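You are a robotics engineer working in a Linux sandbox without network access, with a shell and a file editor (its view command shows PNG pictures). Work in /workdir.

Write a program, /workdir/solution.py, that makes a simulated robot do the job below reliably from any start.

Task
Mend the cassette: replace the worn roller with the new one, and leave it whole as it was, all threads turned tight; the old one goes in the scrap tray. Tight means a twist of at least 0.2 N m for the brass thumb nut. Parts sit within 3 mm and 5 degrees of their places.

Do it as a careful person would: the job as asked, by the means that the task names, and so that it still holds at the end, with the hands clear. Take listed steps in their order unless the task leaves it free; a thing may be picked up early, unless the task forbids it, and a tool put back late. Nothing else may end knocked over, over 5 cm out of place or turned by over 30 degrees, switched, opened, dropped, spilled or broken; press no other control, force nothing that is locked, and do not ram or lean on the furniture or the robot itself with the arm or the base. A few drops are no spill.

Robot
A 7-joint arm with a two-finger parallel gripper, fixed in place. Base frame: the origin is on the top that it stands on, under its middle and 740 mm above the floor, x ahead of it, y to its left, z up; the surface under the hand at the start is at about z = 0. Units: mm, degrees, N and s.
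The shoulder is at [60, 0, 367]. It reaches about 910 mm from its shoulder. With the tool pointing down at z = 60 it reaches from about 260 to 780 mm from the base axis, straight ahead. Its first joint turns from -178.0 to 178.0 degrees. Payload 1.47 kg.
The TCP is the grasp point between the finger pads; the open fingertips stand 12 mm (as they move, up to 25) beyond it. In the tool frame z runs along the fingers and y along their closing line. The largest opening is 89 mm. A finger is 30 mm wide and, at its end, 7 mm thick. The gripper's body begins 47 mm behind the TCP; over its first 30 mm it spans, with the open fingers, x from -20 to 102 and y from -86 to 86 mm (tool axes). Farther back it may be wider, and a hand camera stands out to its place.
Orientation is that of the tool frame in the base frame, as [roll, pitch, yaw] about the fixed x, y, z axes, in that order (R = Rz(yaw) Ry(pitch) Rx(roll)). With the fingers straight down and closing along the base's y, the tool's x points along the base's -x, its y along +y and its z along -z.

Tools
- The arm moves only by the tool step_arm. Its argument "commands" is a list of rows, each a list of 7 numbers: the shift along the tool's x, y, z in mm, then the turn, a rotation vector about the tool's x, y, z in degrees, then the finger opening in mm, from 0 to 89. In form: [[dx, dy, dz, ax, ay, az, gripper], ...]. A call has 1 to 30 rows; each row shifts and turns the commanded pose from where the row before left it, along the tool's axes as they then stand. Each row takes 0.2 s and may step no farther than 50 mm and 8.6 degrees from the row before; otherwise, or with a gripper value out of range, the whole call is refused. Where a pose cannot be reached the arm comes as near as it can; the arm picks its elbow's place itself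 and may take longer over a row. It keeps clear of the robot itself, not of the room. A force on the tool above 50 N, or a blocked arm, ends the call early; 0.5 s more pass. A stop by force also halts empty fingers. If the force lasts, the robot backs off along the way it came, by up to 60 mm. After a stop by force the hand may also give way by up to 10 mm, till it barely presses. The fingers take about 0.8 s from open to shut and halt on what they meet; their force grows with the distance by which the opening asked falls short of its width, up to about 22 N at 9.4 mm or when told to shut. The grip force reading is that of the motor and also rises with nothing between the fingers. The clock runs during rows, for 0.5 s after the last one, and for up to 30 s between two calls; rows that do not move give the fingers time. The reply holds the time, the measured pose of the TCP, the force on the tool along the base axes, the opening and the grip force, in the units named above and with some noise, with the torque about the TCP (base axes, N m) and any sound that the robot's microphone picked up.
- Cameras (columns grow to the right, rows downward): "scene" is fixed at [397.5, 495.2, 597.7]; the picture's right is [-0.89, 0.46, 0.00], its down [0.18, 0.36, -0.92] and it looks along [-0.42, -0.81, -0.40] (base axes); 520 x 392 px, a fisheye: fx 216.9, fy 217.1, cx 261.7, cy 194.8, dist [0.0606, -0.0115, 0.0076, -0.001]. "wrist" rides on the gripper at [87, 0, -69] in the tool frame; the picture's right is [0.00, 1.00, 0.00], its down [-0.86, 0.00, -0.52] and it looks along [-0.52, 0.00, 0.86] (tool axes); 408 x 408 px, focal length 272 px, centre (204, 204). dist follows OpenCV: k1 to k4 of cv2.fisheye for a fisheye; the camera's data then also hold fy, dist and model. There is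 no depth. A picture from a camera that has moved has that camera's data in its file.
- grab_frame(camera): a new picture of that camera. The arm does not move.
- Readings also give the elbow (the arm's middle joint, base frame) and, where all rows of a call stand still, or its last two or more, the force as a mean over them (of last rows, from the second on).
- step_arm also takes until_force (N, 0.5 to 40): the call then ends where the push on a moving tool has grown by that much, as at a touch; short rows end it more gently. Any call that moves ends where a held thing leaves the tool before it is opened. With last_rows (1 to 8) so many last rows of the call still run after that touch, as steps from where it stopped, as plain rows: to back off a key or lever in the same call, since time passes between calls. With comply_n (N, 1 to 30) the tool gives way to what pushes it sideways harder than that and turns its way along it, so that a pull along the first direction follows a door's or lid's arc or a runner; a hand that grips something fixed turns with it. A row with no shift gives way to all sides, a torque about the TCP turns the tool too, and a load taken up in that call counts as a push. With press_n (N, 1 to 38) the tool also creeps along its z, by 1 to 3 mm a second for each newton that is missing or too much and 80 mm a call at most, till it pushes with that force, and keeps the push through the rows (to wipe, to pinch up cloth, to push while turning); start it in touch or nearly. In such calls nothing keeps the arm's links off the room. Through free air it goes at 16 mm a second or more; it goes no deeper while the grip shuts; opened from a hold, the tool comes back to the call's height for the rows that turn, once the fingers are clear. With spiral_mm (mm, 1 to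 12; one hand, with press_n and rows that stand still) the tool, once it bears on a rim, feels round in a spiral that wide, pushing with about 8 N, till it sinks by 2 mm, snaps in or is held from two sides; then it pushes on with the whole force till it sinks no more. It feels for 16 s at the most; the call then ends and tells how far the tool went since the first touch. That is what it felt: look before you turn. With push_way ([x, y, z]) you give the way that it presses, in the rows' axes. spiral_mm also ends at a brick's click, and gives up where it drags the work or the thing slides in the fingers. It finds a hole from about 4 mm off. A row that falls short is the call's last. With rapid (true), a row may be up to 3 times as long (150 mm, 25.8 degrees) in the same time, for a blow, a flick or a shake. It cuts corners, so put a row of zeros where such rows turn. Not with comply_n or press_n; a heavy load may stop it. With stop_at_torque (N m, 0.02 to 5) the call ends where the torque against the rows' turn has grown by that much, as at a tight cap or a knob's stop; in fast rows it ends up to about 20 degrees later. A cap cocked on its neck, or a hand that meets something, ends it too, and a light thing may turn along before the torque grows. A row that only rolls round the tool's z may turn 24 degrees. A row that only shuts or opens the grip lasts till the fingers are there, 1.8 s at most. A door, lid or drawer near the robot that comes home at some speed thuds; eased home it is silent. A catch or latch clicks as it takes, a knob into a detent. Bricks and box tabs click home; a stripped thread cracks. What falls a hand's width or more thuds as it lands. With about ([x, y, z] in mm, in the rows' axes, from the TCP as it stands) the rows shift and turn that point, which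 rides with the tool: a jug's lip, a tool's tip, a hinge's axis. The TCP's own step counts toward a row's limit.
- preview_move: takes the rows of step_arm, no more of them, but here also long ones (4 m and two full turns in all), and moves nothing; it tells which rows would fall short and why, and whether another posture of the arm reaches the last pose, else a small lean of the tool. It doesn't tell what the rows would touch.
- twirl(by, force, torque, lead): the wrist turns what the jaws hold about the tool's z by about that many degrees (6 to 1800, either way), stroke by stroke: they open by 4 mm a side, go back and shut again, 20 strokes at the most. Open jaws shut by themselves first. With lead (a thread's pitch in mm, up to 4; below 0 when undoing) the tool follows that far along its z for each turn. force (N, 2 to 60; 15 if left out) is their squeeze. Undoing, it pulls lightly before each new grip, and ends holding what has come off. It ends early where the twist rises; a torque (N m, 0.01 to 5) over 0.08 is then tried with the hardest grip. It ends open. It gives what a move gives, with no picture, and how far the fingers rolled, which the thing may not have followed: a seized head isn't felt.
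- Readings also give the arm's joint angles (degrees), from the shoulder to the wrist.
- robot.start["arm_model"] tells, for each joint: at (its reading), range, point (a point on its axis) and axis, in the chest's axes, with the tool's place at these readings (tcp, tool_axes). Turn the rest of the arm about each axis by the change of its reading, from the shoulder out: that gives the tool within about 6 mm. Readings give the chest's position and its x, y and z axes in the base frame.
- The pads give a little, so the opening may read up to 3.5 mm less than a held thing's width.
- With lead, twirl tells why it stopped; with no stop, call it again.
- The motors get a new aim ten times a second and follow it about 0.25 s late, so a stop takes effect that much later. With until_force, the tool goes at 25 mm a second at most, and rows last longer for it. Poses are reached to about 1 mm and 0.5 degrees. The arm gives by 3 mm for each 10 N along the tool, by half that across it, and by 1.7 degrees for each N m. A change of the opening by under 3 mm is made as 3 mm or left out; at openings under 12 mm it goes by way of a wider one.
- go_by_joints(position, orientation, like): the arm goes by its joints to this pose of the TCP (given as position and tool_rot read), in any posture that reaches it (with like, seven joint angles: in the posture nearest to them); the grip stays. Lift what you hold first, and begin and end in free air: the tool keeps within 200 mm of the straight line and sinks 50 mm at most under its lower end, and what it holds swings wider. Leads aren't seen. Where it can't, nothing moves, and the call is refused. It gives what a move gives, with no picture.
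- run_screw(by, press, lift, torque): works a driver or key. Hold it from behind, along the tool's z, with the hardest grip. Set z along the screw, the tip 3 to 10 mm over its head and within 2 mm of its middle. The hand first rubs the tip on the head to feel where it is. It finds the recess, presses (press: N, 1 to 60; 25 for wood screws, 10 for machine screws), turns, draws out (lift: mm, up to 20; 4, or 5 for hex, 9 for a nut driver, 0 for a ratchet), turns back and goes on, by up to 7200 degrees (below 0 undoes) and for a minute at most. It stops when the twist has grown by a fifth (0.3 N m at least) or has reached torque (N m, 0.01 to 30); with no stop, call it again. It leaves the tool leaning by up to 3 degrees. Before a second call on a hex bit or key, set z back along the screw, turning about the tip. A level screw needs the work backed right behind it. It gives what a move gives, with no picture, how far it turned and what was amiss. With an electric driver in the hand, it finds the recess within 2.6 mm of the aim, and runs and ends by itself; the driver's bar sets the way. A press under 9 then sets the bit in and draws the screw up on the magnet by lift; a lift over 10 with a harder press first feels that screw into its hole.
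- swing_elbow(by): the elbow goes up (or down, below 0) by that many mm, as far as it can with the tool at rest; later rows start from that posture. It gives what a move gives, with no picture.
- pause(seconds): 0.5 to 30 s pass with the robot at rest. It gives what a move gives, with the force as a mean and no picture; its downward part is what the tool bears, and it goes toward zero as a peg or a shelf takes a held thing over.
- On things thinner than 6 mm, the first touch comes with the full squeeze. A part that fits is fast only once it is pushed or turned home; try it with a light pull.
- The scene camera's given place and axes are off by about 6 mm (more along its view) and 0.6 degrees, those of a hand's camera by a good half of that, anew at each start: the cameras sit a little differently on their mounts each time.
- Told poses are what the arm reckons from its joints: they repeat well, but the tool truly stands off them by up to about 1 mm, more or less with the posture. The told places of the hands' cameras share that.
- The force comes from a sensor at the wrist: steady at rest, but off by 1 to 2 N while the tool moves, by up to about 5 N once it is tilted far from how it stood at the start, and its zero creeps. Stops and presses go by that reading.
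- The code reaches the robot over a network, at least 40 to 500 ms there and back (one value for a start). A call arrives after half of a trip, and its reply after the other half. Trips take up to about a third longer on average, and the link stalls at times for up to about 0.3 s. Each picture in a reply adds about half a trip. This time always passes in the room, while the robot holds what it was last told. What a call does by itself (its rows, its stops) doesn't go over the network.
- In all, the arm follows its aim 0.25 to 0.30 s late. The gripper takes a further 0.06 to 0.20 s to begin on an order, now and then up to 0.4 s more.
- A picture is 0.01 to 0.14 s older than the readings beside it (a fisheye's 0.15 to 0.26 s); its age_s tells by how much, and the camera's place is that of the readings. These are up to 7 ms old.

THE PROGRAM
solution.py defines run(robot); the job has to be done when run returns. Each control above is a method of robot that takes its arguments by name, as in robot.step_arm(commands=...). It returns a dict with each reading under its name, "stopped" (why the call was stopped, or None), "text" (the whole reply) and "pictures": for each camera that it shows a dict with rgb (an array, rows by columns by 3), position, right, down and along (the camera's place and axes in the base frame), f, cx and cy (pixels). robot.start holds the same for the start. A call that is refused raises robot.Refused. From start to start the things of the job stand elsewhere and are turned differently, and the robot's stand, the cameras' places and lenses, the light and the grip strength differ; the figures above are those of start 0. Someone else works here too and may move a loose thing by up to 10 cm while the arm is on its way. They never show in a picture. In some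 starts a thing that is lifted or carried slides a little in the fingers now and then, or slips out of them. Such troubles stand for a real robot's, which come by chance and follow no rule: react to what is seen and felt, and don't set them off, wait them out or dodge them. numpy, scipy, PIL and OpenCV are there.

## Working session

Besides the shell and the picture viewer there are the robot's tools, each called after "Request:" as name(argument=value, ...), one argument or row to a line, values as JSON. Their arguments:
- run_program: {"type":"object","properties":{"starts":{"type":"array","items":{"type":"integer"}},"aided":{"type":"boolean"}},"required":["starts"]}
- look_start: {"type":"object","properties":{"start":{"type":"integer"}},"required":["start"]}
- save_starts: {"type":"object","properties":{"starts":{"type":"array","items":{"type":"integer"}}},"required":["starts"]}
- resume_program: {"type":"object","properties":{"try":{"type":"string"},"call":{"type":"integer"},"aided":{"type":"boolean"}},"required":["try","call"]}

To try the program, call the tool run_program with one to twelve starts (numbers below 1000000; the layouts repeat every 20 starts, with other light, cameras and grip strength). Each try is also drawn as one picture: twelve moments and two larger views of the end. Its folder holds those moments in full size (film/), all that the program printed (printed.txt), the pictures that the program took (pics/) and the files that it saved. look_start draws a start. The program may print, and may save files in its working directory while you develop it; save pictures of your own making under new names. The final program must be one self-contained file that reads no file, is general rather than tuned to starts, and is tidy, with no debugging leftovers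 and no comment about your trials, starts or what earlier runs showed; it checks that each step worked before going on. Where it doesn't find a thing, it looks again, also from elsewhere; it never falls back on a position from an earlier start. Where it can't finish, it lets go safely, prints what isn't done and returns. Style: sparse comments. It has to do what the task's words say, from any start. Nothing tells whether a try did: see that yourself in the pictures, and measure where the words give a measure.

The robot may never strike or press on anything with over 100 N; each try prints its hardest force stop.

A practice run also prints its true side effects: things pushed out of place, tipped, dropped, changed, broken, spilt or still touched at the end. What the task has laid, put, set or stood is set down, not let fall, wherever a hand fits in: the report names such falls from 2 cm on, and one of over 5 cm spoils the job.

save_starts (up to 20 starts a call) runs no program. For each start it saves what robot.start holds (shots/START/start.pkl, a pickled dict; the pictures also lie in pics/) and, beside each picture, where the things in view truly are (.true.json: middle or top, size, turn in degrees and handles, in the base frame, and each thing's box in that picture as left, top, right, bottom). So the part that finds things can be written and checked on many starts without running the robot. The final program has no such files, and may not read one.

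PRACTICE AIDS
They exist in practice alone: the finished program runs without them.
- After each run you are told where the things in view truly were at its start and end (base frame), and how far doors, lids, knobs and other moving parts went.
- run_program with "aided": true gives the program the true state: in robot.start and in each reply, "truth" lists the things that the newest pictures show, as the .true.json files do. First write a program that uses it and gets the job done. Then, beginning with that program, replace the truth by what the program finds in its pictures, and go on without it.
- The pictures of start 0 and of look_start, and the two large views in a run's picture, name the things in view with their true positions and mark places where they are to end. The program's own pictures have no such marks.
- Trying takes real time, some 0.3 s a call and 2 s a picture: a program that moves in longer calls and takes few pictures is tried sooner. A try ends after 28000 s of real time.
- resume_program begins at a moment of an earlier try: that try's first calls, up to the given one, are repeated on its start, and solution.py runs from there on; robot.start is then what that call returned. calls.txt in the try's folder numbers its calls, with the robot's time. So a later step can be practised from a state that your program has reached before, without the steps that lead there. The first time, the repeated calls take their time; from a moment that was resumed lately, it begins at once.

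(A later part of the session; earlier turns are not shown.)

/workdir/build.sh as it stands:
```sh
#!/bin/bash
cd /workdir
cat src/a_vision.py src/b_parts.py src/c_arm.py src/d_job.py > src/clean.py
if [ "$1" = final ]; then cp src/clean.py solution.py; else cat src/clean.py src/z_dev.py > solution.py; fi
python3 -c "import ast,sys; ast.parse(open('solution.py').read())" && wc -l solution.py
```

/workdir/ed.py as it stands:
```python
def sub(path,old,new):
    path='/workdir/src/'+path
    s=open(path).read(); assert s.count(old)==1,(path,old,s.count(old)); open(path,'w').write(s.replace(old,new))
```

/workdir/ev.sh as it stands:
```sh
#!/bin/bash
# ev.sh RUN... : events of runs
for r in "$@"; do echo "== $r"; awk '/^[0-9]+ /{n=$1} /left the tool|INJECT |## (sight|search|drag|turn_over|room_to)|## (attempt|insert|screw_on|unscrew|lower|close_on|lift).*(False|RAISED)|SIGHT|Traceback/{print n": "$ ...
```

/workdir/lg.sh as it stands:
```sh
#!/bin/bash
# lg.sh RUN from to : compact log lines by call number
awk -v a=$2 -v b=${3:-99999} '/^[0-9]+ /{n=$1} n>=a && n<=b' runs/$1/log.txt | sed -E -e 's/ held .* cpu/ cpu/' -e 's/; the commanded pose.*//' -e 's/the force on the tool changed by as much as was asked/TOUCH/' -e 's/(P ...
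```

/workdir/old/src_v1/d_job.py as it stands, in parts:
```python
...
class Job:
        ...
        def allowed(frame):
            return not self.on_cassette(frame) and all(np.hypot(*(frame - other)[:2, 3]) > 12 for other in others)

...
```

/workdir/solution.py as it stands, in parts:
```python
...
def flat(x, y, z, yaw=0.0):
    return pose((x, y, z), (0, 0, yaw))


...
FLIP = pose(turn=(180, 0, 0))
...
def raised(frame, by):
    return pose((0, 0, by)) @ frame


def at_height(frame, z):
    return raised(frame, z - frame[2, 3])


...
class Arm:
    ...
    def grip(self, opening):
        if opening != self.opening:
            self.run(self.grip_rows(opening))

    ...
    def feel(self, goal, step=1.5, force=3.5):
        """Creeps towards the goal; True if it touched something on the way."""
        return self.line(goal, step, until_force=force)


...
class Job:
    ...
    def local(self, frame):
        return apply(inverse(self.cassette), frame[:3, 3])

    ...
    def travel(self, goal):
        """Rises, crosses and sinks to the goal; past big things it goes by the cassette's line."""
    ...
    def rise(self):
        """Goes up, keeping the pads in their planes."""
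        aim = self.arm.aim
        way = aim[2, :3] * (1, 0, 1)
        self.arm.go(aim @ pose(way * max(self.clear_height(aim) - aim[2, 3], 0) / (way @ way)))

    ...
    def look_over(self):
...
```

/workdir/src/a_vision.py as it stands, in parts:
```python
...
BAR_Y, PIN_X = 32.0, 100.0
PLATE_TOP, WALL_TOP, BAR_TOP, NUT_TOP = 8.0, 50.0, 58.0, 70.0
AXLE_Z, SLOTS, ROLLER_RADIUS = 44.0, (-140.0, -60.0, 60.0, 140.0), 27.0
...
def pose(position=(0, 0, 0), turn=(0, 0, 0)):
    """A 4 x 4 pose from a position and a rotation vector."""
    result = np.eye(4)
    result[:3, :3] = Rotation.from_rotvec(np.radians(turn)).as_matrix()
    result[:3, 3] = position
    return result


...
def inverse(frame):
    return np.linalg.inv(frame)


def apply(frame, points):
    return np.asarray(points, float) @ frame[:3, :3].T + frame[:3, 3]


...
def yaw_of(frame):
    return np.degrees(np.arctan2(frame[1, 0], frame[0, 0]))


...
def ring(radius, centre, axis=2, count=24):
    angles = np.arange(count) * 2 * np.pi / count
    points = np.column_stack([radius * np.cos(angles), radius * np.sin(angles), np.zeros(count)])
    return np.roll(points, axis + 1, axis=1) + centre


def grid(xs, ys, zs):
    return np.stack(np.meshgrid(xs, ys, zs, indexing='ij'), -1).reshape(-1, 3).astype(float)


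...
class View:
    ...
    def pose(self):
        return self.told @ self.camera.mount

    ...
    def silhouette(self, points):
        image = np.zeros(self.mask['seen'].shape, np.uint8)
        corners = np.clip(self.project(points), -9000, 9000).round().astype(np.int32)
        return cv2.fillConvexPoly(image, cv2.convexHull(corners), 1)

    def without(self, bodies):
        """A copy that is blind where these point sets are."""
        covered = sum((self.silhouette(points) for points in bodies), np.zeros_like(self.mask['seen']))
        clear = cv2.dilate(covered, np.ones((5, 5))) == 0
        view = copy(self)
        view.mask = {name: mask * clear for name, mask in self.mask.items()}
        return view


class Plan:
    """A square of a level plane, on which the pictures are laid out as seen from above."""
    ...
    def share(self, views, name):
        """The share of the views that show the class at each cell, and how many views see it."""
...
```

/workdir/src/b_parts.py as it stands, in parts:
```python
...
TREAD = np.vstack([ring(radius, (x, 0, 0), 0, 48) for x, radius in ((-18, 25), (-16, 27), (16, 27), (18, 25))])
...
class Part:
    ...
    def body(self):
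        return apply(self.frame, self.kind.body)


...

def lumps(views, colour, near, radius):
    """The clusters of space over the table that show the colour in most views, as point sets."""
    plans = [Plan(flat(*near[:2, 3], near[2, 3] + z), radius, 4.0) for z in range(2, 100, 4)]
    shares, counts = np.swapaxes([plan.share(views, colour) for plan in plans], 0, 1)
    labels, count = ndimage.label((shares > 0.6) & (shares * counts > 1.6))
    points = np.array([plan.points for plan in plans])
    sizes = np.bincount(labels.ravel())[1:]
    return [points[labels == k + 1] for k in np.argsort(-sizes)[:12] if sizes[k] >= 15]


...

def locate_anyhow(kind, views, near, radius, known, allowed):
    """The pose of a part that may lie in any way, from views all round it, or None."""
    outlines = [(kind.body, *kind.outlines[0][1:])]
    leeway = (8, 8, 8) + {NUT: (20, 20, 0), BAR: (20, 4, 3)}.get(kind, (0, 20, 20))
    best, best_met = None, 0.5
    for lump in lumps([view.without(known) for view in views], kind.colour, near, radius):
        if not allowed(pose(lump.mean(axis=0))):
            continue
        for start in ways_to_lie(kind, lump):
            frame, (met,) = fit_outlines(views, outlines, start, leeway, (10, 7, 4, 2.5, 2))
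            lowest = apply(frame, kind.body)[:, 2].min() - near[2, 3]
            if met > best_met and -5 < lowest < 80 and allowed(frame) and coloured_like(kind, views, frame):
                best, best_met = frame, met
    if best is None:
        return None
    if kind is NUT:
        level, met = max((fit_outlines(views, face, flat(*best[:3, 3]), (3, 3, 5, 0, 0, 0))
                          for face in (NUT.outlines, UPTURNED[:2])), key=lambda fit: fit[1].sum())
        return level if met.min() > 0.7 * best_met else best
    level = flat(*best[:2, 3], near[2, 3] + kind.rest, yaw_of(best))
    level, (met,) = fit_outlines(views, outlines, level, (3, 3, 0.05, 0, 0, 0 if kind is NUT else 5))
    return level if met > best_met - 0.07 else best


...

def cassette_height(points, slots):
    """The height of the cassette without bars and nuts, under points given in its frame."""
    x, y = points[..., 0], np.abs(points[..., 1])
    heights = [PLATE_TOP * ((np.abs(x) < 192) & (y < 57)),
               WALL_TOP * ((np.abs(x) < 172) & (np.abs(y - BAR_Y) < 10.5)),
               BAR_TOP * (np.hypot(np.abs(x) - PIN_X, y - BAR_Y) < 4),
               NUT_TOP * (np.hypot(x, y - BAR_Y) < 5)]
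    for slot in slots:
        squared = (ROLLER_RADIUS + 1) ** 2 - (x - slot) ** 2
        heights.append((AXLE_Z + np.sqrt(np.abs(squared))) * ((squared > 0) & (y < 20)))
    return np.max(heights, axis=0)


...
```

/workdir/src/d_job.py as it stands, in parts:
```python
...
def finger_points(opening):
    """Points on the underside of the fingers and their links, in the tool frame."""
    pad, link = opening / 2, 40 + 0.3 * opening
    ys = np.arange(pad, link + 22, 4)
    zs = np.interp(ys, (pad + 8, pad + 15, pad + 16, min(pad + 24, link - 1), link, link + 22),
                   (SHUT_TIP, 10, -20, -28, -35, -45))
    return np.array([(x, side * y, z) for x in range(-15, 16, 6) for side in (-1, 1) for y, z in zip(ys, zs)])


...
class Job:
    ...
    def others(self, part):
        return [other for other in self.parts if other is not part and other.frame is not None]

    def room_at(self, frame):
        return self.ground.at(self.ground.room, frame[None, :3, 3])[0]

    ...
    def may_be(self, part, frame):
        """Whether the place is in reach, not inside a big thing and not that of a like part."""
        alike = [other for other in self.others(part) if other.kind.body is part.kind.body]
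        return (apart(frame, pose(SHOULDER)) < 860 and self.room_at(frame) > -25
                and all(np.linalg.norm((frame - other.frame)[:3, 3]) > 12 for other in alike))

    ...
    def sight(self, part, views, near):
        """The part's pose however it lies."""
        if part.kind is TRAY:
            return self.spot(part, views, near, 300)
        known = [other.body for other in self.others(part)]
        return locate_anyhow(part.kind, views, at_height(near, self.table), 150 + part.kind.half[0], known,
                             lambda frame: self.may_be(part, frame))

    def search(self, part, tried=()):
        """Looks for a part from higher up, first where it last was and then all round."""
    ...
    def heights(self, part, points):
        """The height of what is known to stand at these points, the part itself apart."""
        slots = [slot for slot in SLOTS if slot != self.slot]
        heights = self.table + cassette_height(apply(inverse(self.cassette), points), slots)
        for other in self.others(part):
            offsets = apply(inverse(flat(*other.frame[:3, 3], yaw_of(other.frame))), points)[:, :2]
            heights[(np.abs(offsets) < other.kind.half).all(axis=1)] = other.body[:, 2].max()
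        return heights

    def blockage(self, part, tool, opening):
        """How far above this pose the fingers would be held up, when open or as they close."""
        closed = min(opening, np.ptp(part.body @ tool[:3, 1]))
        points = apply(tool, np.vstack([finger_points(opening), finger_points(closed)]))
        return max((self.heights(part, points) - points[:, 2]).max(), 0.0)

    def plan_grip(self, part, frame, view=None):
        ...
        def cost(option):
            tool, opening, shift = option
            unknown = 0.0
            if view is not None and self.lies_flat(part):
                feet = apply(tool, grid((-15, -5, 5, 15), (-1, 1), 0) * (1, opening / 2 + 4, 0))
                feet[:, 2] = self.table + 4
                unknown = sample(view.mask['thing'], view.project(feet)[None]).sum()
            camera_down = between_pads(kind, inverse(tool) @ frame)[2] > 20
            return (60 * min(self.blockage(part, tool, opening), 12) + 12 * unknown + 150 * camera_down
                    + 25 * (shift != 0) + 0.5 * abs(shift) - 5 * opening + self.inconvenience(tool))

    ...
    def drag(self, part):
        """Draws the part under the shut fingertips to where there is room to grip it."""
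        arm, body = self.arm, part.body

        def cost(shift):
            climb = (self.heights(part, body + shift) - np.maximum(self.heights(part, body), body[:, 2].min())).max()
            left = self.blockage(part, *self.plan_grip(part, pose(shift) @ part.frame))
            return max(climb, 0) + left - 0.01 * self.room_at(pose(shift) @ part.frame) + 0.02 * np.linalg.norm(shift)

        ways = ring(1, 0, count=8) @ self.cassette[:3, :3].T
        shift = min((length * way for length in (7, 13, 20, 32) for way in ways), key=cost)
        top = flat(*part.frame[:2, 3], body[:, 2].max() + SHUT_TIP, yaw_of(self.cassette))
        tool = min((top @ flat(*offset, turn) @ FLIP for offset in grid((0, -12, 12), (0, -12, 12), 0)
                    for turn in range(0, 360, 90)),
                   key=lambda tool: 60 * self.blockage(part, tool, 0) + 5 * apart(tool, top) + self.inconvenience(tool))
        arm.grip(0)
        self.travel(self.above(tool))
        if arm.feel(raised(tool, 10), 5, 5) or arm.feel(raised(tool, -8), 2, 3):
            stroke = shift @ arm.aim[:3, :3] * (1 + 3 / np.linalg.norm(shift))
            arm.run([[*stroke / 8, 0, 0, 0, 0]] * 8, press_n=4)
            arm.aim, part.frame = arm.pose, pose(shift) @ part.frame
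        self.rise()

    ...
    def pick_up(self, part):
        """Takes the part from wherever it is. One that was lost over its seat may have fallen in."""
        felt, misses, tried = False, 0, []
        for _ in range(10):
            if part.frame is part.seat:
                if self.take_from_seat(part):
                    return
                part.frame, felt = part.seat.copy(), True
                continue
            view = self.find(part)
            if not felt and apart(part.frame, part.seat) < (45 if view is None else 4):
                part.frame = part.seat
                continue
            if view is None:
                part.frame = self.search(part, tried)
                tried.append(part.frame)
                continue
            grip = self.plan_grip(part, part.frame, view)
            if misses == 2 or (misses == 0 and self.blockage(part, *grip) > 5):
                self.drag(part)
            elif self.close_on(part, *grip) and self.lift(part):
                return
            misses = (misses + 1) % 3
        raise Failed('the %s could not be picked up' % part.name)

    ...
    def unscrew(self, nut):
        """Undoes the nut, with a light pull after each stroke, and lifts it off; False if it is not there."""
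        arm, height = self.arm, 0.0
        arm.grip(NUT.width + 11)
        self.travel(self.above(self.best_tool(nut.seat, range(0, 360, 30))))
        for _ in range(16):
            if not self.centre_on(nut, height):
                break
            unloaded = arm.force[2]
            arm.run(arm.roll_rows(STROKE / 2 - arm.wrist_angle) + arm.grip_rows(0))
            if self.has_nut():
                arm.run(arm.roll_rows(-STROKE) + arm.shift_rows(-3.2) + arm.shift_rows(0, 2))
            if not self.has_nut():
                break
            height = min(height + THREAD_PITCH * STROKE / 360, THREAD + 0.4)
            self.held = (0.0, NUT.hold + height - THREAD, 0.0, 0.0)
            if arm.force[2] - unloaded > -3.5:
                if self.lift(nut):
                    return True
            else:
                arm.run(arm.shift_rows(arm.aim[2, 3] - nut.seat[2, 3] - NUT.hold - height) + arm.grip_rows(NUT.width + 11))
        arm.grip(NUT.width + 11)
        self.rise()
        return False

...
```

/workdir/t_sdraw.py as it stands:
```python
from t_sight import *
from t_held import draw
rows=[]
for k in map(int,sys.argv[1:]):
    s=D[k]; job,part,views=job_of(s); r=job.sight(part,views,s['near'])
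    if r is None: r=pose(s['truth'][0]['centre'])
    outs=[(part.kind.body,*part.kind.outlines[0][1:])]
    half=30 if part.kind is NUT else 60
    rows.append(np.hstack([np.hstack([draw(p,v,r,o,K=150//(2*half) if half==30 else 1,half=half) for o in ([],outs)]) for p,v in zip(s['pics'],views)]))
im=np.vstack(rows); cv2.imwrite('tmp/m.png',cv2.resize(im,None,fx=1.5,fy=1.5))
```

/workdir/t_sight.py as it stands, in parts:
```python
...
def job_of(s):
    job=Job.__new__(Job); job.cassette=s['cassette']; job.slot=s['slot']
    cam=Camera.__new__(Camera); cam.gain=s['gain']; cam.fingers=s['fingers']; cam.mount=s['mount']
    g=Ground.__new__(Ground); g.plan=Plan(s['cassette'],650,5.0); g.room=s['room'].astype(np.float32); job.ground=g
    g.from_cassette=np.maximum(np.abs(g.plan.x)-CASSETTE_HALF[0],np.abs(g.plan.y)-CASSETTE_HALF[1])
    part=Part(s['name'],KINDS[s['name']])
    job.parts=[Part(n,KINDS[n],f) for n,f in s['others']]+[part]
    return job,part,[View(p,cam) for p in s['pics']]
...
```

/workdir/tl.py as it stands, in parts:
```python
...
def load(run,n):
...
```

```bash
cd /workdir && ./ev.sh 023_start4 023_start12 | grep -v "## sight" | head -90
```

```text
== 023_start4
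77: INJECT thumb nut off at [ 1. 54. 88.]
81:   ## attempt (thumb nut) -> False held (-1.61,21.70,0.00,0.00)
93: SIGHT 93 thumb nut truth [([11.0, 100.0, 5.0], -70, 0)] err [-0.3, -0.4, 0.6]
143: INJECT thumb nut off at [26. 35. 88.]
147:   ## attempt (thumb nut) -> False held (-0.58,21.70,0.00,0.00)
159: SIGHT 159 thumb nut truth [([29.0, 2.0, 21.0], 95, 90)] err None
169: SIGHT 169 thumb nut truth [([29.0, 2.0, 21.0], 95, 90)] err [-0.1, 0.4, 0.1]
169:   ## search (thumb nut) -> <[326.9 419.4  22.1] y93.6 X[-0.01  0.09 -1.  ] Z[-0.12  0.99  0.09]> held (-0.58,21.70,0.00,0.00)
179: SIGHT 179 thumb nut truth [([29.0, 2.0, 21.0], 95, 90)] err [0.3, -0.1, -1.0]
188:   ## drag (thumb nut) -> None held (-0.58,21.70,0.00,0.00)
199: SIGHT 199 thumb nut truth [([29.0, 5.0, 20.0], 95, 90)] err [0.2, -0.4, -0.3]
206:   ## close_on (thumb nut) -> False held (-0.58,21.70,0.00,0.00)
216: SIGHT 216 thumb nut truth [([29.0, 5.0, 20.0], 95, 90)] err [0.3, -0.2, -0.0]
223:   ## drag (thumb nut) -> None held (-0.58,21.70,0.00,0.00)
234: SIGHT 234 thumb nut truth [([29.0, 5.0, 20.0], 94, 90)] err [0.3, -0.8, -0.2]
242:   ## drag (thumb nut) -> None held (-0.58,21.70,0.00,0.00)
253: SIGHT 253 thumb nut truth [] err []
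260:   ## close_on (thumb nut) -> False held (-0.58,21.70,0.00,0.00)
270: SIGHT 270 thumb nut truth [] err []
278:   ## drag (thumb nut) -> None held (-0.58,21.70,0.00,0.00)
288: SIGHT 288 thumb nut truth [([4.0, 3.0, 13.0], 18, 180)] err [-0.2, 0.5, -0.4]
296:   ## drag (thumb nut) -> None held (-0.58,21.70,0.00,0.00)
307: SIGHT 307 thumb nut truth [([5.0, -5.0, 13.0], 18, 180)] err [-1.1, 0.0, -0.3]
313:   ## close_on (thumb nut) -> False held (-0.58,21.70,0.00,0.00)
324: SIGHT 324 thumb nut truth [([5.0, -5.0, 13.0], 18, 180)] err [-1.1, 0.1, 0.0]
332:   ## drag (thumb nut) -> None held (-0.58,21.70,0.00,0.00)
332:   ## attempt (thumb nut) RAISED Failed('the thumb nut could not be picked up')
== 023_start12
77: INJECT thumb nut off at [-0. 32. 88.]
81:   ## attempt (thumb nut) -> False held (-0.36,21.70,0.00,0.00)
92: SIGHT 92 thumb nut truth [] err []
102:   ## close_on (thumb nut) -> False held (-0.36,21.70,0.00,0.00)
110:   ## close_on (thumb nut) -> False held (-0.36,21.70,0.00,0.00)
120:   ## drag (thumb nut) -> None held (-0.36,21.70,0.00,0.00)
131:   ## room_to_lean (thumb nut) -> <[ 96.6 418.4   0.5] y145.0> held (-1.42,20.70,0.00,180.00)
138:   ## lower (thumb nut) -> False held (-2.04,20.70,0.00,180.00)
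138:   ## turn_over (thumb nut) -> False held (-2.04,20.70,0.00,180.00)
183: INJECT thumb nut off at [26. -2. 88.]
187:   ## attempt (thumb nut) -> False held (-0.80,21.70,0.00,0.00)
199: SIGHT 199 thumb nut truth [([27.0, 0.0, 13.0], -35, 0)] err [145.7, 36.7, 6.6]
209: SIGHT 209 thumb nut truth [([27.0, 0.0, 13.0], -35, 0)] err [154.6, 72.8, 2.9]
215:   ## close_on (thumb nut) -> False held (-0.80,21.70,0.00,0.00)
226: SIGHT 226 thumb nut truth [([27.0, 0.0, 13.0], -35, 0)] err None
236: SIGHT 236 thumb nut truth [([27.0, 0.0, 13.0], -35, 0)] err [-0.0, 0.2, 2.5]
236:   ## search (thumb nut) -> <[329.  217.2  16.5] y0.0> held (-0.80,21.70,0.00,0.00)
247: SIGHT 247 thumb nut truth [([27.0, 0.0, 13.0], -35, 0)] err [157.1, 47.3, 0.9]
257: SIGHT 257 thumb nut truth [([27.0, 0.0, 13.0], -35, 0)] err [159.9, 70.4, 5.0]
263:   ## close_on (thumb nut) -> False held (-0.80,21.70,0.00,0.00)
274: SIGHT 274 thumb nut truth [([27.0, 0.0, 13.0], -35, 0)] err None
284: SIGHT 284 thumb nut truth [([27.0, 0.0, 13.0], -35, 0)] err [0.0, 0.1, 2.1]
294: SIGHT 294 thumb nut truth [([27.0, 0.0, 13.0], -35, 0)] err None
304: SIGHT 304 thumb nut truth [([27.0, 0.0, 13.0], -35, 0)] err [-0.2, -0.1, 1.1]
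314: SIGHT 314 thumb nut truth [([27.0, 0.0, 13.0], -35, 0)] err None
323: SIGHT 323 thumb nut truth [([27.0, 0.0, 13.0], -35, 0)] err None
333: SIGHT 333 thumb nut truth [([27.0, 0.0, 13.0], -35, 0)] err None
342: SIGHT 342 thumb nut truth [([27.0, 0.0, 13.0], -35, 0)] err [-29.0, -10.0, 56.3]
342:   ## search (thumb nut) -> <[300.  207.   70.3] y0.5 X[ 0.12  0.   -0.99] Z[0.99 0.02 0.12]> held (-0.80,21.70,0.00,0.00)
353: SIGHT 353 thumb nut truth [([27.0, 0.0, 13.0], -35, 0)] err [0.0, 0.1, 1.1]
361:   ## drag (thumb nut) -> None held (-0.80,21.70,0.00,0.00)
372: SIGHT 372 thumb nut truth [([9.0, -0.0, 13.0], -35, 0)] err [-0.0, 0.1, 1.2]
380:   ## drag (thumb nut) -> None held (-0.80,21.70,0.00,0.00)
390: SIGHT 390 thumb nut truth [([4.0, 4.0, 13.0], -35, 0)] err [-0.0, 0.0, 1.3]
398:   ## close_on (thumb nut) -> False held (-0.80,21.70,0.00,0.00)
408: SIGHT 408 thumb nut truth [([4.0, 4.0, 13.0], -35, 0)] err [-0.0, 0.1, 1.3]
416:   ## drag (thumb nut) -> None held (-0.80,21.70,0.00,0.00)
426: SIGHT 426 thumb nut truth [([4.0, -0.0, 13.0], -35, 0)] err [-0.1, -0.4, 0.9]
434:   ## drag (thumb nut) -> None held (-0.80,21.70,0.00,0.00)
445: SIGHT 445 thumb nut truth [([5.0, 5.0, 13.0], -35, 0)] err [0.0, -0.3, 1.1]
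452:   ## close_on (thumb nut) -> False held (-0.80,21.70,0.00,0.00)
452:   ## attempt (thumb nut) RAISED Failed('the thumb nut could not be picked up')
```

```bash
cd /workdir && W=165 ./lg.sh 023_start12 353 452 | grep -v "look_around\|grip<drag\|## sight\|travel<\|rise<"; W=165 ./lg.sh 023_start4 288 332 | grep -v "look_around\|grip<drag\|## sight\|travel<\|rise<"; python3 - <<'EOF'
import json,glob,numpy as np
out=[]
for f in sorted(glob.glob('/workdir/shots/*/pics/*scene.true.json')+glob.glob('/workdir/shots/*/*scene.true.json')):
    d=json.load(open(f)); T=d if isinstance(d,list) else d.get('things',d)
    w=[t['centre'] for t in T if t['name']=='worn roller']; b=[t['centre'] for t in T if t['name']=='keeper bar']
    if w and len(b)==2: out.append(round(np.linalg.norm((np.mean(b,0)-w[0])[:2])))
print(out)
EOF
```

```text
SIGHT 353 thumb nut truth [([27.0, 0.0, 13.0], -35, 0)] err [0.0, 0.1, 1.1]
358 t598 feel<drag 14 [329.0, 205.2, 55.8] [-180.0, 0.0, -89.7] F [-0.2, 0.3, 0.1] M 0.02 w 0.0 15.2 j [37, 17, 0, 154, 0, 8, 126] 
359 t601 feel<drag 10 [328.9, 205.3, 44.4] [-179.9, 0.0, -89.7] F [0.0, 0.0, 0.4] M 0.01 w 0.0 15.1 j [37, 20, 0, 154, 0, 5, 126] stopped in row 8: TOUCH
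360 t603 drag 8 [329.3, 183.6, 44.4] [-179.9, 0.3, -89.6] F [-0.6, 2.4, 5.0] M 0.01 w 0.0 14.7 j [33, 19, 0, 156, 0, 4, 123] 
  ## drag (thumb nut) -> None cpu 4.5
SIGHT 372 thumb nut truth [([9.0, -0.0, 13.0], -35, 0)] err [-0.0, 0.1, 1.2]
377 t633 feel<drag 14 [330.7, 199.2, 55.7] [179.8, 0.3, 90.4] F [-0.3, 0.2, 0.1] M 0.02 w 0.0 14.7 j [28, 17, 5, 154, -13, 8, -43] 
378 t636 feel<drag 10 [330.4, 199.0, 44.5] [179.8, 0.3, 90.4] F [-0.1, 0.0, 0.4] M 0.01 w 0.0 14.8 j [29, 20, 3, 154, -14, 6, -42] stopped in row 8: TOUCH
379 t638 drag 8 [324.0, 192.6, 44.3] [179.7, 0.1, 90.4] F [0.7, 1.5, 3.0] M 0.01 w 0.0 14.7 j [29, 19, 3, 155, -15, 4, -42] 
  ## drag (thumb nut) -> None cpu 4.8
SIGHT 390 thumb nut truth [([4.0, 4.0, 13.0], -35, 0)] err [-0.0, 0.0, 1.3]
391 t653 grip<close_on 1 [325.2, 194.3, 199.7] [179.8, 0.2, -108.5] F [-0.17, 0.06, 0.01] M 0.02 w 39.2 0.0 j [-8, -20, 46, 154, 22, 41, 127] 
396 t662 feel<close_on 15 [326.2, 193.6, 86.3] [-180.0, 0.0, -44.8] F [0.2, 0.1, 0.0] M 0.02 w 39.2 0.0 j [40, 9, -3, 157, 2, 13, 79] stopped in row 9: TOUCH
397 t663 go<close_on 1 [326.1, 193.7, 87.4] [-180.0, 0.0, -44.8] F [-0.2, 0.2, 0.0] M 0.02 w 39.2 0.1 j [40, 8, -3, 157, 2, 13, 79] 
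  ## close_on (thumb nut) -> False cpu 0.0
SIGHT 408 thumb nut truth [([4.0, 4.0, 13.0], -35, 0)] err [-0.0, 0.1, 1.3]
413 t691 feel<drag 14 [325.4, 194.1, 55.3] [179.9, 0.1, 90.4] F [-0.3, 0.0, 0.0] M 0.02 w 0.0 16.8 j [28, 16, 5, 156, -12, 7, -44] 
414 t694 feel<drag 10 [325.7, 194.5, 44.6] [179.9, 0.1, 90.4] F [-0.5, 0.1, 0.8] M 0.02 w 0.0 16.8 j [29, 19, 3, 155, -14, 5, -43] stopped in row 8: TOUCH
415 t696 drag 8 [335.0, 193.9, 44.5] [180.0, 0.1, 90.3] F [-1.4, -0.8, 4.1] M 0.03 w 0.0 14.7 j [28, 20, 3, 154, -13, 6, -44] 
  ## drag (thumb nut) -> None cpu 4.9
SIGHT 426 thumb nut truth [([4.0, -0.0, 13.0], -35, 0)] err [-0.1, -0.4, 0.9]
431 t723 feel<drag 14 [329.2, 193.3, 55.7] [179.8, 0.1, -89.6] F [-0.5, 0.2, 0.2] M 0.02 w 0.0 17.3 j [33, 16, 1, 155, -2, 7, 126] 
432 t726 feel<drag 10 [330.3, 193.7, 44.5] [179.8, 0.1, -89.6] F [-0.2, -0.1, 0.3] M 0.01 w 0.0 17.2 j [34, 19, 1, 155, -2, 5, 126] stopped in row 8: TOUCH
433 t728 drag 8 [322.9, 193.6, 44.5] [-180.0, 0.2, -90.2] F [5.2, -1.3, 3.9] M 0.05 w 0.0 15.0 j [35, 19, 0, 156, -1, 4, 127] 
  ## drag (thumb nut) -> None cpu 4.8
SIGHT 445 thumb nut truth [([5.0, 5.0, 13.0], -35, 0)] err [0.0, -0.3, 1.1]
446 t744 grip<close_on 1 [323.9, 194.7, 200.2] [-180.0, 0.1, 178.8] F [-0.26, 0.03, 0.12] M 0.01 w 39.2 0.0 j [73, -18, -38, 155, -17, 40, -129] 
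450 t754 feel<close_on 15 [325.5, 194.6, 82.1] [179.9, 0.0, 45.3] F [-0.4, 0.1, 1.5] M 0.02 w 39.2 0.1 j [18, 10, 15, 157, -12, 13, 0] stopped in row 10: TOUCH
451 t755 go<close_on 1 [325.4, 194.5, 82.9] [179.8, 0.0, 45.3] F [-0.5, 0.1, 0.1] M 0.01 w 39.2 0.1 j [18, 10, 15, 157, -12, 13, 0] 
  ## close_on (thumb nut) -> False cpu 0.0
  ## attempt (thumb nut) RAISED Failed('the thumb nut could not be picked up')
SIGHT 288 thumb nut truth [([4.0, 3.0, 13.0], 18, 180)] err [-0.2, 0.5, -0.4]
293 t463 feel<drag 14 [326.5, 394.5, 54.1] [-179.9, -0.3, 90.2] F [0.3, 0.4, 0.1] M 0.03 w 0.0 21.1 j [41, 32, 12, 125, -16, 22, -22] 
294 t465 feel<drag 10 [326.3, 393.4, 44.5] [-179.9, -0.3, 90.1] F [-0.1, 0.4, 0.1] M 0.02 w 0.0 21.5 j [42, 34, 11, 125, -17, 21, -21] stopped in row 7: TOUCH
295 t467 drag 8 [335.8, 394.4, 44.7] [179.9, 0.1, 90.2] F [-2.0, -0.3, 4.1] M 0.0 w 0.0 21.1 j [41, 34, 11, 123, -17, 22, -22] 
  ## drag (thumb nut) -> None cpu 5.1
SIGHT 307 thumb nut truth [([5.0, -5.0, 13.0], 18, 180)] err [-1.1, 0.0, -0.3]
308 t480 grip<close_on 1 [334.7, 395.3, 200.7] [179.7, 0.2, -76.9] F [0.12, 0.4, 0.12] M 0.02 w 39.9 0.1 j [50, 12, 4, 124, 0, 43, 132] 
311 t488 feel<close_on 16 [333.0, 395.3, 82.1] [179.9, -0.1, 30.3] F [-0.2, -0.1, 0.9] M 0.0 w 39.9 0.2 j [45, 28, 9, 125, -10, 26, 32] stopped in row 11: TOUCH
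312 t488 go<close_on 1 [333.1, 395.3, 82.9] [180.0, -0.1, 30.3] F [0.0, 0.5, -0.3] M 0.01 w 39.9 0.1 j [45, 28, 9, 125, -10, 26, 32] 
  ## close_on (thumb nut) -> False cpu 0.0
SIGHT 324 thumb nut truth [([5.0, -5.0, 13.0], 18, 180)] err [-1.1, 0.1, 0.0]
329 t517 feel<drag 14 [333.1, 395.0, 54.6] [179.8, 0.0, 90.2] F [0.1, 0.7, 0.0] M 0.01 w 0.0 22.8 j [60, 32, -4, 125, 6, 22, -39] 
330 t519 feel<drag 10 [333.1, 395.6, 44.6] [179.9, 0.0, 90.2] F [-0.1, 0.5, 0.3] M 0.01 w 0.0 22.2 j [60, 33, -4, 124, 6, 21, -39] stopped in row 8: TOUCH
331 t521 drag 8 [323.3, 395.4, 44.5] [179.7, -0.1, 90.2] F [1.1, 0.1, 4.4] M 0.03 w 0.0 22.4 j [61, 33, -4, 126, 6, 20, -38] 
  ## drag (thumb nut) -> None cpu 4.7
  ## attempt (thumb nut) RAISED Failed('the thumb nut could not be picked up')
[60, 60, 60, 60, 60, 60, 60, 60, 60, 60, 60, 60, 60, 60, 60, 60, 60, 60, 60, 60, 60, 60, 60, 60, 60, 60, 60, 60, 60, 60, 60, 60, 60, 60, 60, 60, 60, 60, 60, 60]
```

```bash
cd /workdir && cat > src/x_exp4.py <<'EOF'
def _run(robot):
    job = Job(robot); job.look_over(); arm = job.arm
    for opening, u, v, turn in [(32.5,0,0,90),(32.5,1.5,0,90),(32.5,3,0,90),(32.5,4.5,0,90),(32.5,-1.5,0,90),(32.5,-3,0,90),(32.5,-4.5,0,90),(36,0,0,90),(39,0,0,90),(32.5,0,5,90),(32.5,0,0,-90),(0,12,0,90),(0,18,0,90),(0,12,0,0),(0,18,0,0)]:
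        tool = job.cassette @ flat(u, v, 33, turn) @ FLIP
        arm.grip(opening); job.travel(at_height(tool, 122))
        hit = arm.feel(raised(tool, 12), 5, 5) or arm.feel(tool, 2, 5)
        print(opening, u, v, turn, hit, job.local(arm.pose).round(1), arm.force, arm.reading['width'])
        job.rise()
EOF
./build.sh; cat src/x_exp4.py >> solution.py
```

```text
1592 solution.py
```

Request:
run_program(
  starts=[4],
  aided=true,
)

```text
start 4: the program ran to its end; ended at 185 s after 110 calls; force stops 0; side effects: none; picture: runs/024_start4/film.png
truly, at the start (base frame, mm): roller middle [330.0, 530.0, 44.0], turned -90.0 degrees; roller middle [330.0, 450.0, 44.0], turned -90.0 degrees; roller middle [431.0, 200.0, 27.0], turned 72.0 degrees; roller middle [330.0, 250.0, 44.0], turned -90.0 degrees; keeper bar middle [298.0, 390.0, 54.0], turned -90.0 degrees; keeper bar middle [362.0, 390.0, 54.0], turned -90.0 degrees; brass thumb nut middle [298.0, 390.0, 64.0], turned -90.0 degrees; brass thumb nut middle [362.0, 390.0, 64.0], turned -90.0 degrees; worn roller middle [330.0, 330.0, 44.0], turned -90.0 degrees; scrap tray top [310.0, 690.0, 4.0], turned -90.0 degrees
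truly, at the end (base frame, mm): roller middle [330.0, 530.0, 44.0], turned -90.0 degrees; roller middle [332.0, 451.0, 44.0], turned -90.0 degrees; roller middle [431.0, 200.0, 27.0], turned 72.0 degrees; roller middle [330.0, 250.0, 44.0], turned -90.0 degrees; keeper bar middle [298.0, 390.0, 54.0], turned -90.0 degrees; keeper bar middle [362.0, 390.0, 54.0], turned -90.0 degrees; brass thumb nut middle [298.0, 390.0, 64.0], turned -90.0 degrees; brass thumb nut middle [362.0, 390.0, 64.0], turned -90.0 degrees; worn roller middle [331.0, 330.0, 44.0], turned -90.0 degrees; scrap tray top [310.0, 690.0, 4.0], turned -90.0 degrees; leaflet middle [605.0, 406.0, 133.0], turned -85.0 degrees; scrap tray middle [310.0, 690.0, 20.0], turned -90.0 degrees; roller stand middle [290.0, 100.0, 20.0], turned -90.0 degrees
32.5 0 0 90 True [ 0.2  0.  36. ] [-0.5  0.3  0.8] 31.9
32.5 1.5 0 90 True [ 0.7  0.1 35.4] [-0.4 -1.6  1.6] 31.5
32.5 3 0 90 True [ 1.9 -0.3 36.9] [-0.1 -1.4  0.9] 31.5
32.5 4.5 0 90 True [ 4.1 -0.3 38.9] [-0.2 -2.7  1. ] 31.5
32.5 -1.5 0 90 False [ 0.7  0.5 35.7] [-1.1  1.8  4.3] 31.2
32.5 -3 0 90 True [-1.8 -0.2 37.3] [0.4 1.3 1.3] 31.5
32.5 -4.5 0 90 True [-3.2 -0.5 38.9] [-0.5  2.6  1. ] 31.5
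36 0 0 90 True [ 0.4 -0.4 37.1] [ 0.1 -0.3  1.2] 35.7
39 0 0 90 True [ 0.4  0.  38.5] [-0.1 -0.2  0.8] 38.8
32.5 0 5 90 True [ 0.6  4.5 35.4] [-0.4 -1.1  1.7] 31.5
32.5 0 0 -90 False [ 0.6 -0.7 35.2] [-0.2 -0.2  3.3] 31.5
0 12 0 90 True [13.  -1.2 35.5] [ 0.5 -0.3  0.4] 0.0
0 18 0 90 True [19.1 -1.1 36.6] [0.1 0.  0.7] 0.0
0 12 0 0 True [11.8  0.1 47.2] [-0.1  0.3  0.6] 0.0
0 18 0 0 True [18.9  0.  42.3] [0.1 0.2 0.6] 0.0
```

```bash
cd /workdir && python3 - <<'EOF'
from ed import sub
sub('a_vision.py','''    def without(self, bodies):
        """A copy that is blind where these point sets are."""
        covered = sum((self.silhouette(points) for points in bodies), np.zeros_like(self.mask['seen']))
''','''    def without(self, bodies, level=-1000.0):
        """A copy that is blind where these point sets are, as far as they stand above the level."""
        covered = sum((self.silhouette(points[points[:, 2] > level]) for points in bodies if points[:, 2].max() > level),
                      np.zeros_like(self.mask['seen']))
''')
sub('b_parts.py','''def lumps(views, colour, near, radius):
    """The clusters of space over the table that show the colour in most views, as point sets."""
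    plans = [Plan(flat(*near[:2, 3], near[2, 3] + z), radius, 4.0) for z in range(2, 100, 4)]
    shares, counts = np.swapaxes([plan.share(views, colour) for plan in plans], 0, 1)
''','''def lumps(views, colour, near, radius, solids):
    """The clusters of space over the table that show the colour in most views, as point sets."""
    plans = [Plan(flat(*near[:2, 3], near[2, 3] + z), radius, 4.0) for z in range(2, 100, 4)]
    shares, counts = np.swapaxes([plan.share([view.without(solids, plan.frame[2, 3] + 8) for view in views], colour)
                                  for plan in plans], 0, 1)
''')
sub('b_parts.py','''def locate_anyhow(kind, views, near, radius, known, allowed):
    """The pose of a part that may lie in any way, from views all round it, or None."""
''','''def locate_anyhow(kind, all_views, near, radius, known, solids, allowed):
    """The pose of a part that may lie in any way, from views all round it, or None.
    The known parts and the solids may hide it."""
''')
sub('b_parts.py','''    for lump in lumps([view.without(known) for view in views], kind.colour, near, radius):
        if not allowed(pose(lump.mean(axis=0))):
            continue
''','''    for lump in lumps([view.without(known) for view in all_views], kind.colour, near, radius, solids):
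        if not allowed(pose(lump.mean(axis=0))):
            continue
        views = [view.without(known + solids, lump[:, 2].mean() + 10) for view in all_views]
''')
sub('b_parts.py','''                best, best_met = frame, met
    if best is None:
        return None
''','''                best, best_met = frame, met
    if best is None:
        return None
    views = [view.without(known + solids, best[2, 3] + 10) for view in all_views]
''')
sub('b_parts.py','''def cassette_height(points, slots):''','''def cassette_solids(cassette, slots):
    """The walls and the rollers at these slots, as point sets."""
    walls = [grid((-172, 172), (y - 9.5, y + 9.5), range(2, int(WALL_TOP) + 1, 4)) for y in (-BAR_Y, BAR_Y)]
    rollers = [apply(flat(slot, 0, AXLE_Z, 90), TREAD) for slot in slots]
    return [apply(cassette, points) for points in walls + rollers]


def cassette_height(points, slots):''')
sub('b_parts.py',"squared = (ROLLER_RADIUS + 1) ** 2","squared = ROLLER_RADIUS ** 2")
sub('d_job.py','''        return locate_anyhow(part.kind, views, at_height(near, self.table), 150 + part.kind.half[0], known,
                             lambda frame: self.may_be(part, frame))
''','''        return locate_anyhow(part.kind, views, at_height(near, self.table), 150 + part.kind.half[0], known,
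                             cassette_solids(self.cassette, self.filled_slots(part)),
                             lambda frame: self.may_be(part, frame))
''')
sub('d_job.py','''    def room_at(self, frame):''','''    def filled_slots(self, part):
        filled = any(other.frame is self.worn.seat for other in self.others(part))
        return [slot for slot in SLOTS if filled or slot != self.slot]

    def room_at(self, frame):''')
sub('d_job.py','''        slots = [slot for slot in SLOTS if slot != self.slot]
        heights = self.table + cassette_height(apply(inverse(self.cassette), points), slots)
        for other in self.others(part):
            offsets = apply(inverse(flat(*other.frame[:3, 3], yaw_of(other.frame))), points)[:, :2]
            heights[(np.abs(offsets) < other.kind.half).all(axis=1)] = other.body[:, 2].max()
''','''        heights = self.table + cassette_height(apply(inverse(self.cassette), points), self.filled_slots(part))
        for other in self.others(part):
            if other.frame is not self.worn.seat:
                offsets = apply(inverse(flat(*other.frame[:3, 3], yaw_of(other.frame))), points)[:, :2]
                heights = np.maximum(heights, other.body[:, 2].max() * (np.abs(offsets) < other.kind.half).all(axis=1))
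''')
sub('d_job.py',"(pad + 8, pad + 15, pad + 16, min(pad + 24, link - 1), link, link + 22)","(pad + 8, pad + 12.5, pad + 13.5, min(pad + 25, link - 1), link, link + 22)")
sub('d_job.py',"np.arange(pad, link + 22, 4)","np.arange(pad, link + 22, 3)")
sub('d_job.py',"(60 * min(self.blockage(part, tool, opening), 12) + 12 * unknown","(200 * np.sqrt(self.blockage(part, tool, opening)) + 12 * unknown")
sub('d_job.py','''        ways = ring(1, 0, count=8) @ self.cassette[:3, :3].T
        shift = min((length * way for length in (7, 13, 20, 32) for way in ways), key=cost)
''','''        if (np.abs(self.local(part.frame)) < (45, 22, 30)).all():
            shift = (self.cassette - part.frame)[:3, 3] * (1, 1, 0)
        else:
            ways = ring(1, 0, count=8) @ self.cassette[:3, :3].T
            shift = min((length * way for length in (12, 32) for way in ways), key=cost)
''')
sub('d_job.py',"(1 + 3 / np.linalg.norm(shift))","(1 + 3 / max(np.linalg.norm(shift), 3))")
sub('d_job.py',"        for _ in range(10):\n            if part.frame is part.seat:","        for _ in range(16):\n            if part.frame is part.seat:")
EOF
./build.sh; sed -i 's/    job.parts=\[Part(n,KINDS\[n\],f) for n,f in s\[.others.\]\]+\[part\]/    job.parts=[Part(n,KINDS[n],f) for n,f in s["others"]]+[part]\n    job.worn=Part("worn roller",WORN,seat=job.cassette@flat(job.slot,0,44,90))\n    for p in job.parts:\n        if p.frame is not None and np.allclose(p.frame,job.worn.seat): p.frame=job.worn.seat/' t_sight.py; python3 t_sight_collect.py; python3 t_sight.py nut 022_start4 023 | cut -c1-110; cat > t_tmp.py <<'EOF'
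from t_sight import *
s=[s for s in D if s['run']=='023_start4'][-1]
job,part,views=job_of(s); part.frame=job.cassette@flat(0,0,13)
for opening,u,v,turn,m in [(32.5,0,0,90,35.5),(32.5,1.9,0,90,36.9),(32.5,4.1,0,90,38.9),(36,0.4,0,90,37.1),(39,0.4,0,90,38.5),(0,13,0,90,35.5),(0,19,0,90,36.6),(0,12,0,0,47),(0,19,0,0,42)]:
    print(opening,u,turn,m,round(20+job.blockage(part,job.cassette@flat(u,v,20,turn)@FLIP,opening),1))
EOF
python3 t_tmp.py
```

```text
1612 solution.py
138
 49 022_start4 84 mb nut [  8. 161.   5.] tilt 0 -> err [-0.3 -0.2 -0.2] tilt 0 FLAT cpu 0.4
 50 022_start4 93 mb nut [  8. 161.   5.] tilt 0 -> err [-0.1  0.1 -0.7] tilt 0 FLAT cpu 0.5
 51 022_start4 151 mb nut [19.  5. 13.] tilt 180 -> err [-0.4  0.2 -0.8] tilt 0  cpu 0.5
 52 022_start4 161 mb nut [19.  5. 13.] tilt 180 -> err [-0.7  0.3 -1.7] tilt 0  cpu 0.5
 53 022_start4 180 mb nut [12.  5. 13.] tilt 180 -> err [-0.3 -0.7 -1.2] tilt 0  cpu 0.6
 54 022_start4 198 mb nut [12.  5. 13.] tilt 180 -> err [-0.1 -0.7  1.8] tilt 0  cpu 0.5
 55 022_start4 217 mb nut  -> err [ 6.  1. 12.] tilt 0  cpu 0.7
 56 022_start4 235 mb nut [-0. -1. 13.] tilt 180 -> err [-0.9 -0.4 -0.9] tilt 0  cpu 0.6
 57 022_start4 253 mb nut [-0. -1. 13.] tilt 180 -> err [-0.9 -0.4 -1. ] tilt 0  cpu 0.6
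 58 022_start4 271 mb nut [ 7. -1. 13.] tilt 180 -> err [-0.5  0.2 -1.2] tilt 0  cpu 0.6
 59 022_start4 289 mb nut  -> err [-1. -1. 12.] tilt 0  cpu 0.6
 98 023_start12 92 mb nut  -> err [  2. 147.   7.] tilt 0 FLAT cpu 0.4
 99 023_start12 199 mb nut [27.  0. 13.] tilt 0 -> err [-0.1  0.2  1.2] tilt 0  cpu 0.7
100 023_start12 209 mb nut [27.  0. 13.] tilt 0 -> err [0.  0.2 1.3] tilt 0  cpu 0.7
101 023_start12 226 mb nut [27.  0. 13.] tilt 0 -> err [-0.   0.1  1.5] tilt 0  cpu 0.7
102 023_start12 236 mb nut [27.  0. 13.] tilt 0 -> err [-0.   0.2  2.4] tilt 0  cpu 0.3
103 023_start12 247 mb nut [27.  0. 13.] tilt 0 -> err [-0.   0.2  0.6] tilt 0  cpu 0.7
104 023_start12 257 mb nut [27.  0. 13.] tilt 0 -> err [0.2 0.3 1.3] tilt 0  cpu 0.5
105 023_start12 274 mb nut [27.  0. 13.] tilt 0 -> err [0.2 0.2 1.2] tilt 0  cpu 0.4
106 023_start12 284 mb nut [27.  0. 13.] tilt 0 -> err [0.2 0.2 2.5] tilt 0  cpu 0.3
107 023_start12 294 mb nut [27.  0. 13.] tilt 0 -> None
108 023_start12 304 mb nut [27.  0. 13.] tilt 0 -> err [-0.2  0.   1.2] tilt 0  cpu 0.5
109 023_start12 314 mb nut [27.  0. 13.] tilt 0 -> None
110 023_start12 323 mb nut [27.  0. 13.] tilt 0 -> None
111 023_start12 333 mb nut [27.  0. 13.] tilt 0 -> None
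112 023_start12 342 mb nut [27.  0. 13.] tilt 0 -> err [-29.  -10.   56.3] tilt 83  cpu 0.4
113 023_start12 353 mb nut [27.  0. 13.] tilt 0 -> err [0.  0.1 1.2] tilt 0  cpu 0.4
114 023_start12 372 mb nut [ 9. -0. 13.] tilt 0 -> err [-0.   0.1  1.3] tilt 0  cpu 0.5
115 023_start12 390 mb nut [ 4.  4. 13.] tilt 0 -> err [0.  0.  1.3] tilt 0  cpu 0.5
116 023_start12 408 mb nut [ 4.  4. 13.] tilt 0 -> err [-0.   0.   1.3] tilt 0  cpu 0.5
117 023_start12 426 mb nut [ 4. -0. 13.] tilt 0 -> err [-0.1 -0.4  1. ] tilt 0  cpu 0.6
118 023_start12 445 mb nut [ 5.  5. 13.] tilt 0 -> err [ 0.1 -0.3  1.1] tilt 0  cpu 0.5
119 023_start4 93 mb nut [ 11. 100.   5.] tilt 0 -> err [-0.3 -0.4  0.6] tilt 0 FLAT cpu 0.4
120 023_start4 159 mb nut [29.  2. 21.] tilt 90 -> err [-0.9  1.3  2. ] tilt 84  cpu 0.4
121 023_start4 169 mb nut [29.  2. 21.] tilt 90 -> err [-1.7  7.1 17.8] tilt 46  cpu 0.3
122 023_start4 179 mb nut [29.  2. 21.] tilt 90 -> err [ 0.3  0.4 -1.3] tilt 86  cpu 0.4
123 023_start4 199 mb nut [29.  5. 20.] tilt 90 -> err [0.1 4.  1.8] tilt 66  cpu 0.3
124 023_start4 216 mb nut [29.  5. 20.] tilt 90 -> err [-0.2  6.2  6.7] tilt 54  cpu 0.5
125 023_start4 234 mb nut [29.  5. 20.] tilt 90 -> err [0.3 5.5 6.6] tilt 57  cpu 0.4
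126 023_start4 253 mb nut  -> err [10.  4. 13.] tilt 0  cpu 0.6
127 023_start4 270 mb nut  -> err [10.  4. 13.] tilt 0  cpu 0.3
128 023_start4 288 mb nut [ 4.  3. 13.] tilt 180 -> err [-0.2  0.5 -0.4] tilt 0  cpu 0.4
129 023_start4 307 mb nut [ 5. -5. 13.] tilt 180 -> err [-1.1  0.  -0.3] tilt 0  cpu 0.5
130 023_start4 324 mb nut [ 5. -5. 13.] tilt 180 -> err [-1.1  0.  -0.1] tilt 0  cpu 0.4
131 023_start7 92 mb nut  -> err [ 36. 228.   6.] tilt 0 FLAT cpu 0.3
137 023_start7 512 mb nut  -> err [ 40. 112.   6.] tilt 0 FLAT cpu 0.4
32.5 0 90 35.5 35.5
32.5 1.9 90 36.9 37.0
32.5 4.1 90 38.9 38.7
36 0.4 90 37.1 37.2
39 0.4 90 38.5 38.4
0 13 90 35.5 35.5
0 19 90 36.6 38.3
0 12 0 47 39.7
0 19 0 42 75.6
```

```bash
cd /workdir && sed -i 's/    outs=\[(part.kind.body/    known=[o.body for o in job.others(part)]; views=[v.without(known+cassette_solids(job.cassette,job.filled_slots(part)),r[2,3]+10) for v in views]\n    outs=[(part.kind.body/' t_sdraw.py && python3 t_sdraw.py 120 121 123 124 112
```

```text
(no output)
```

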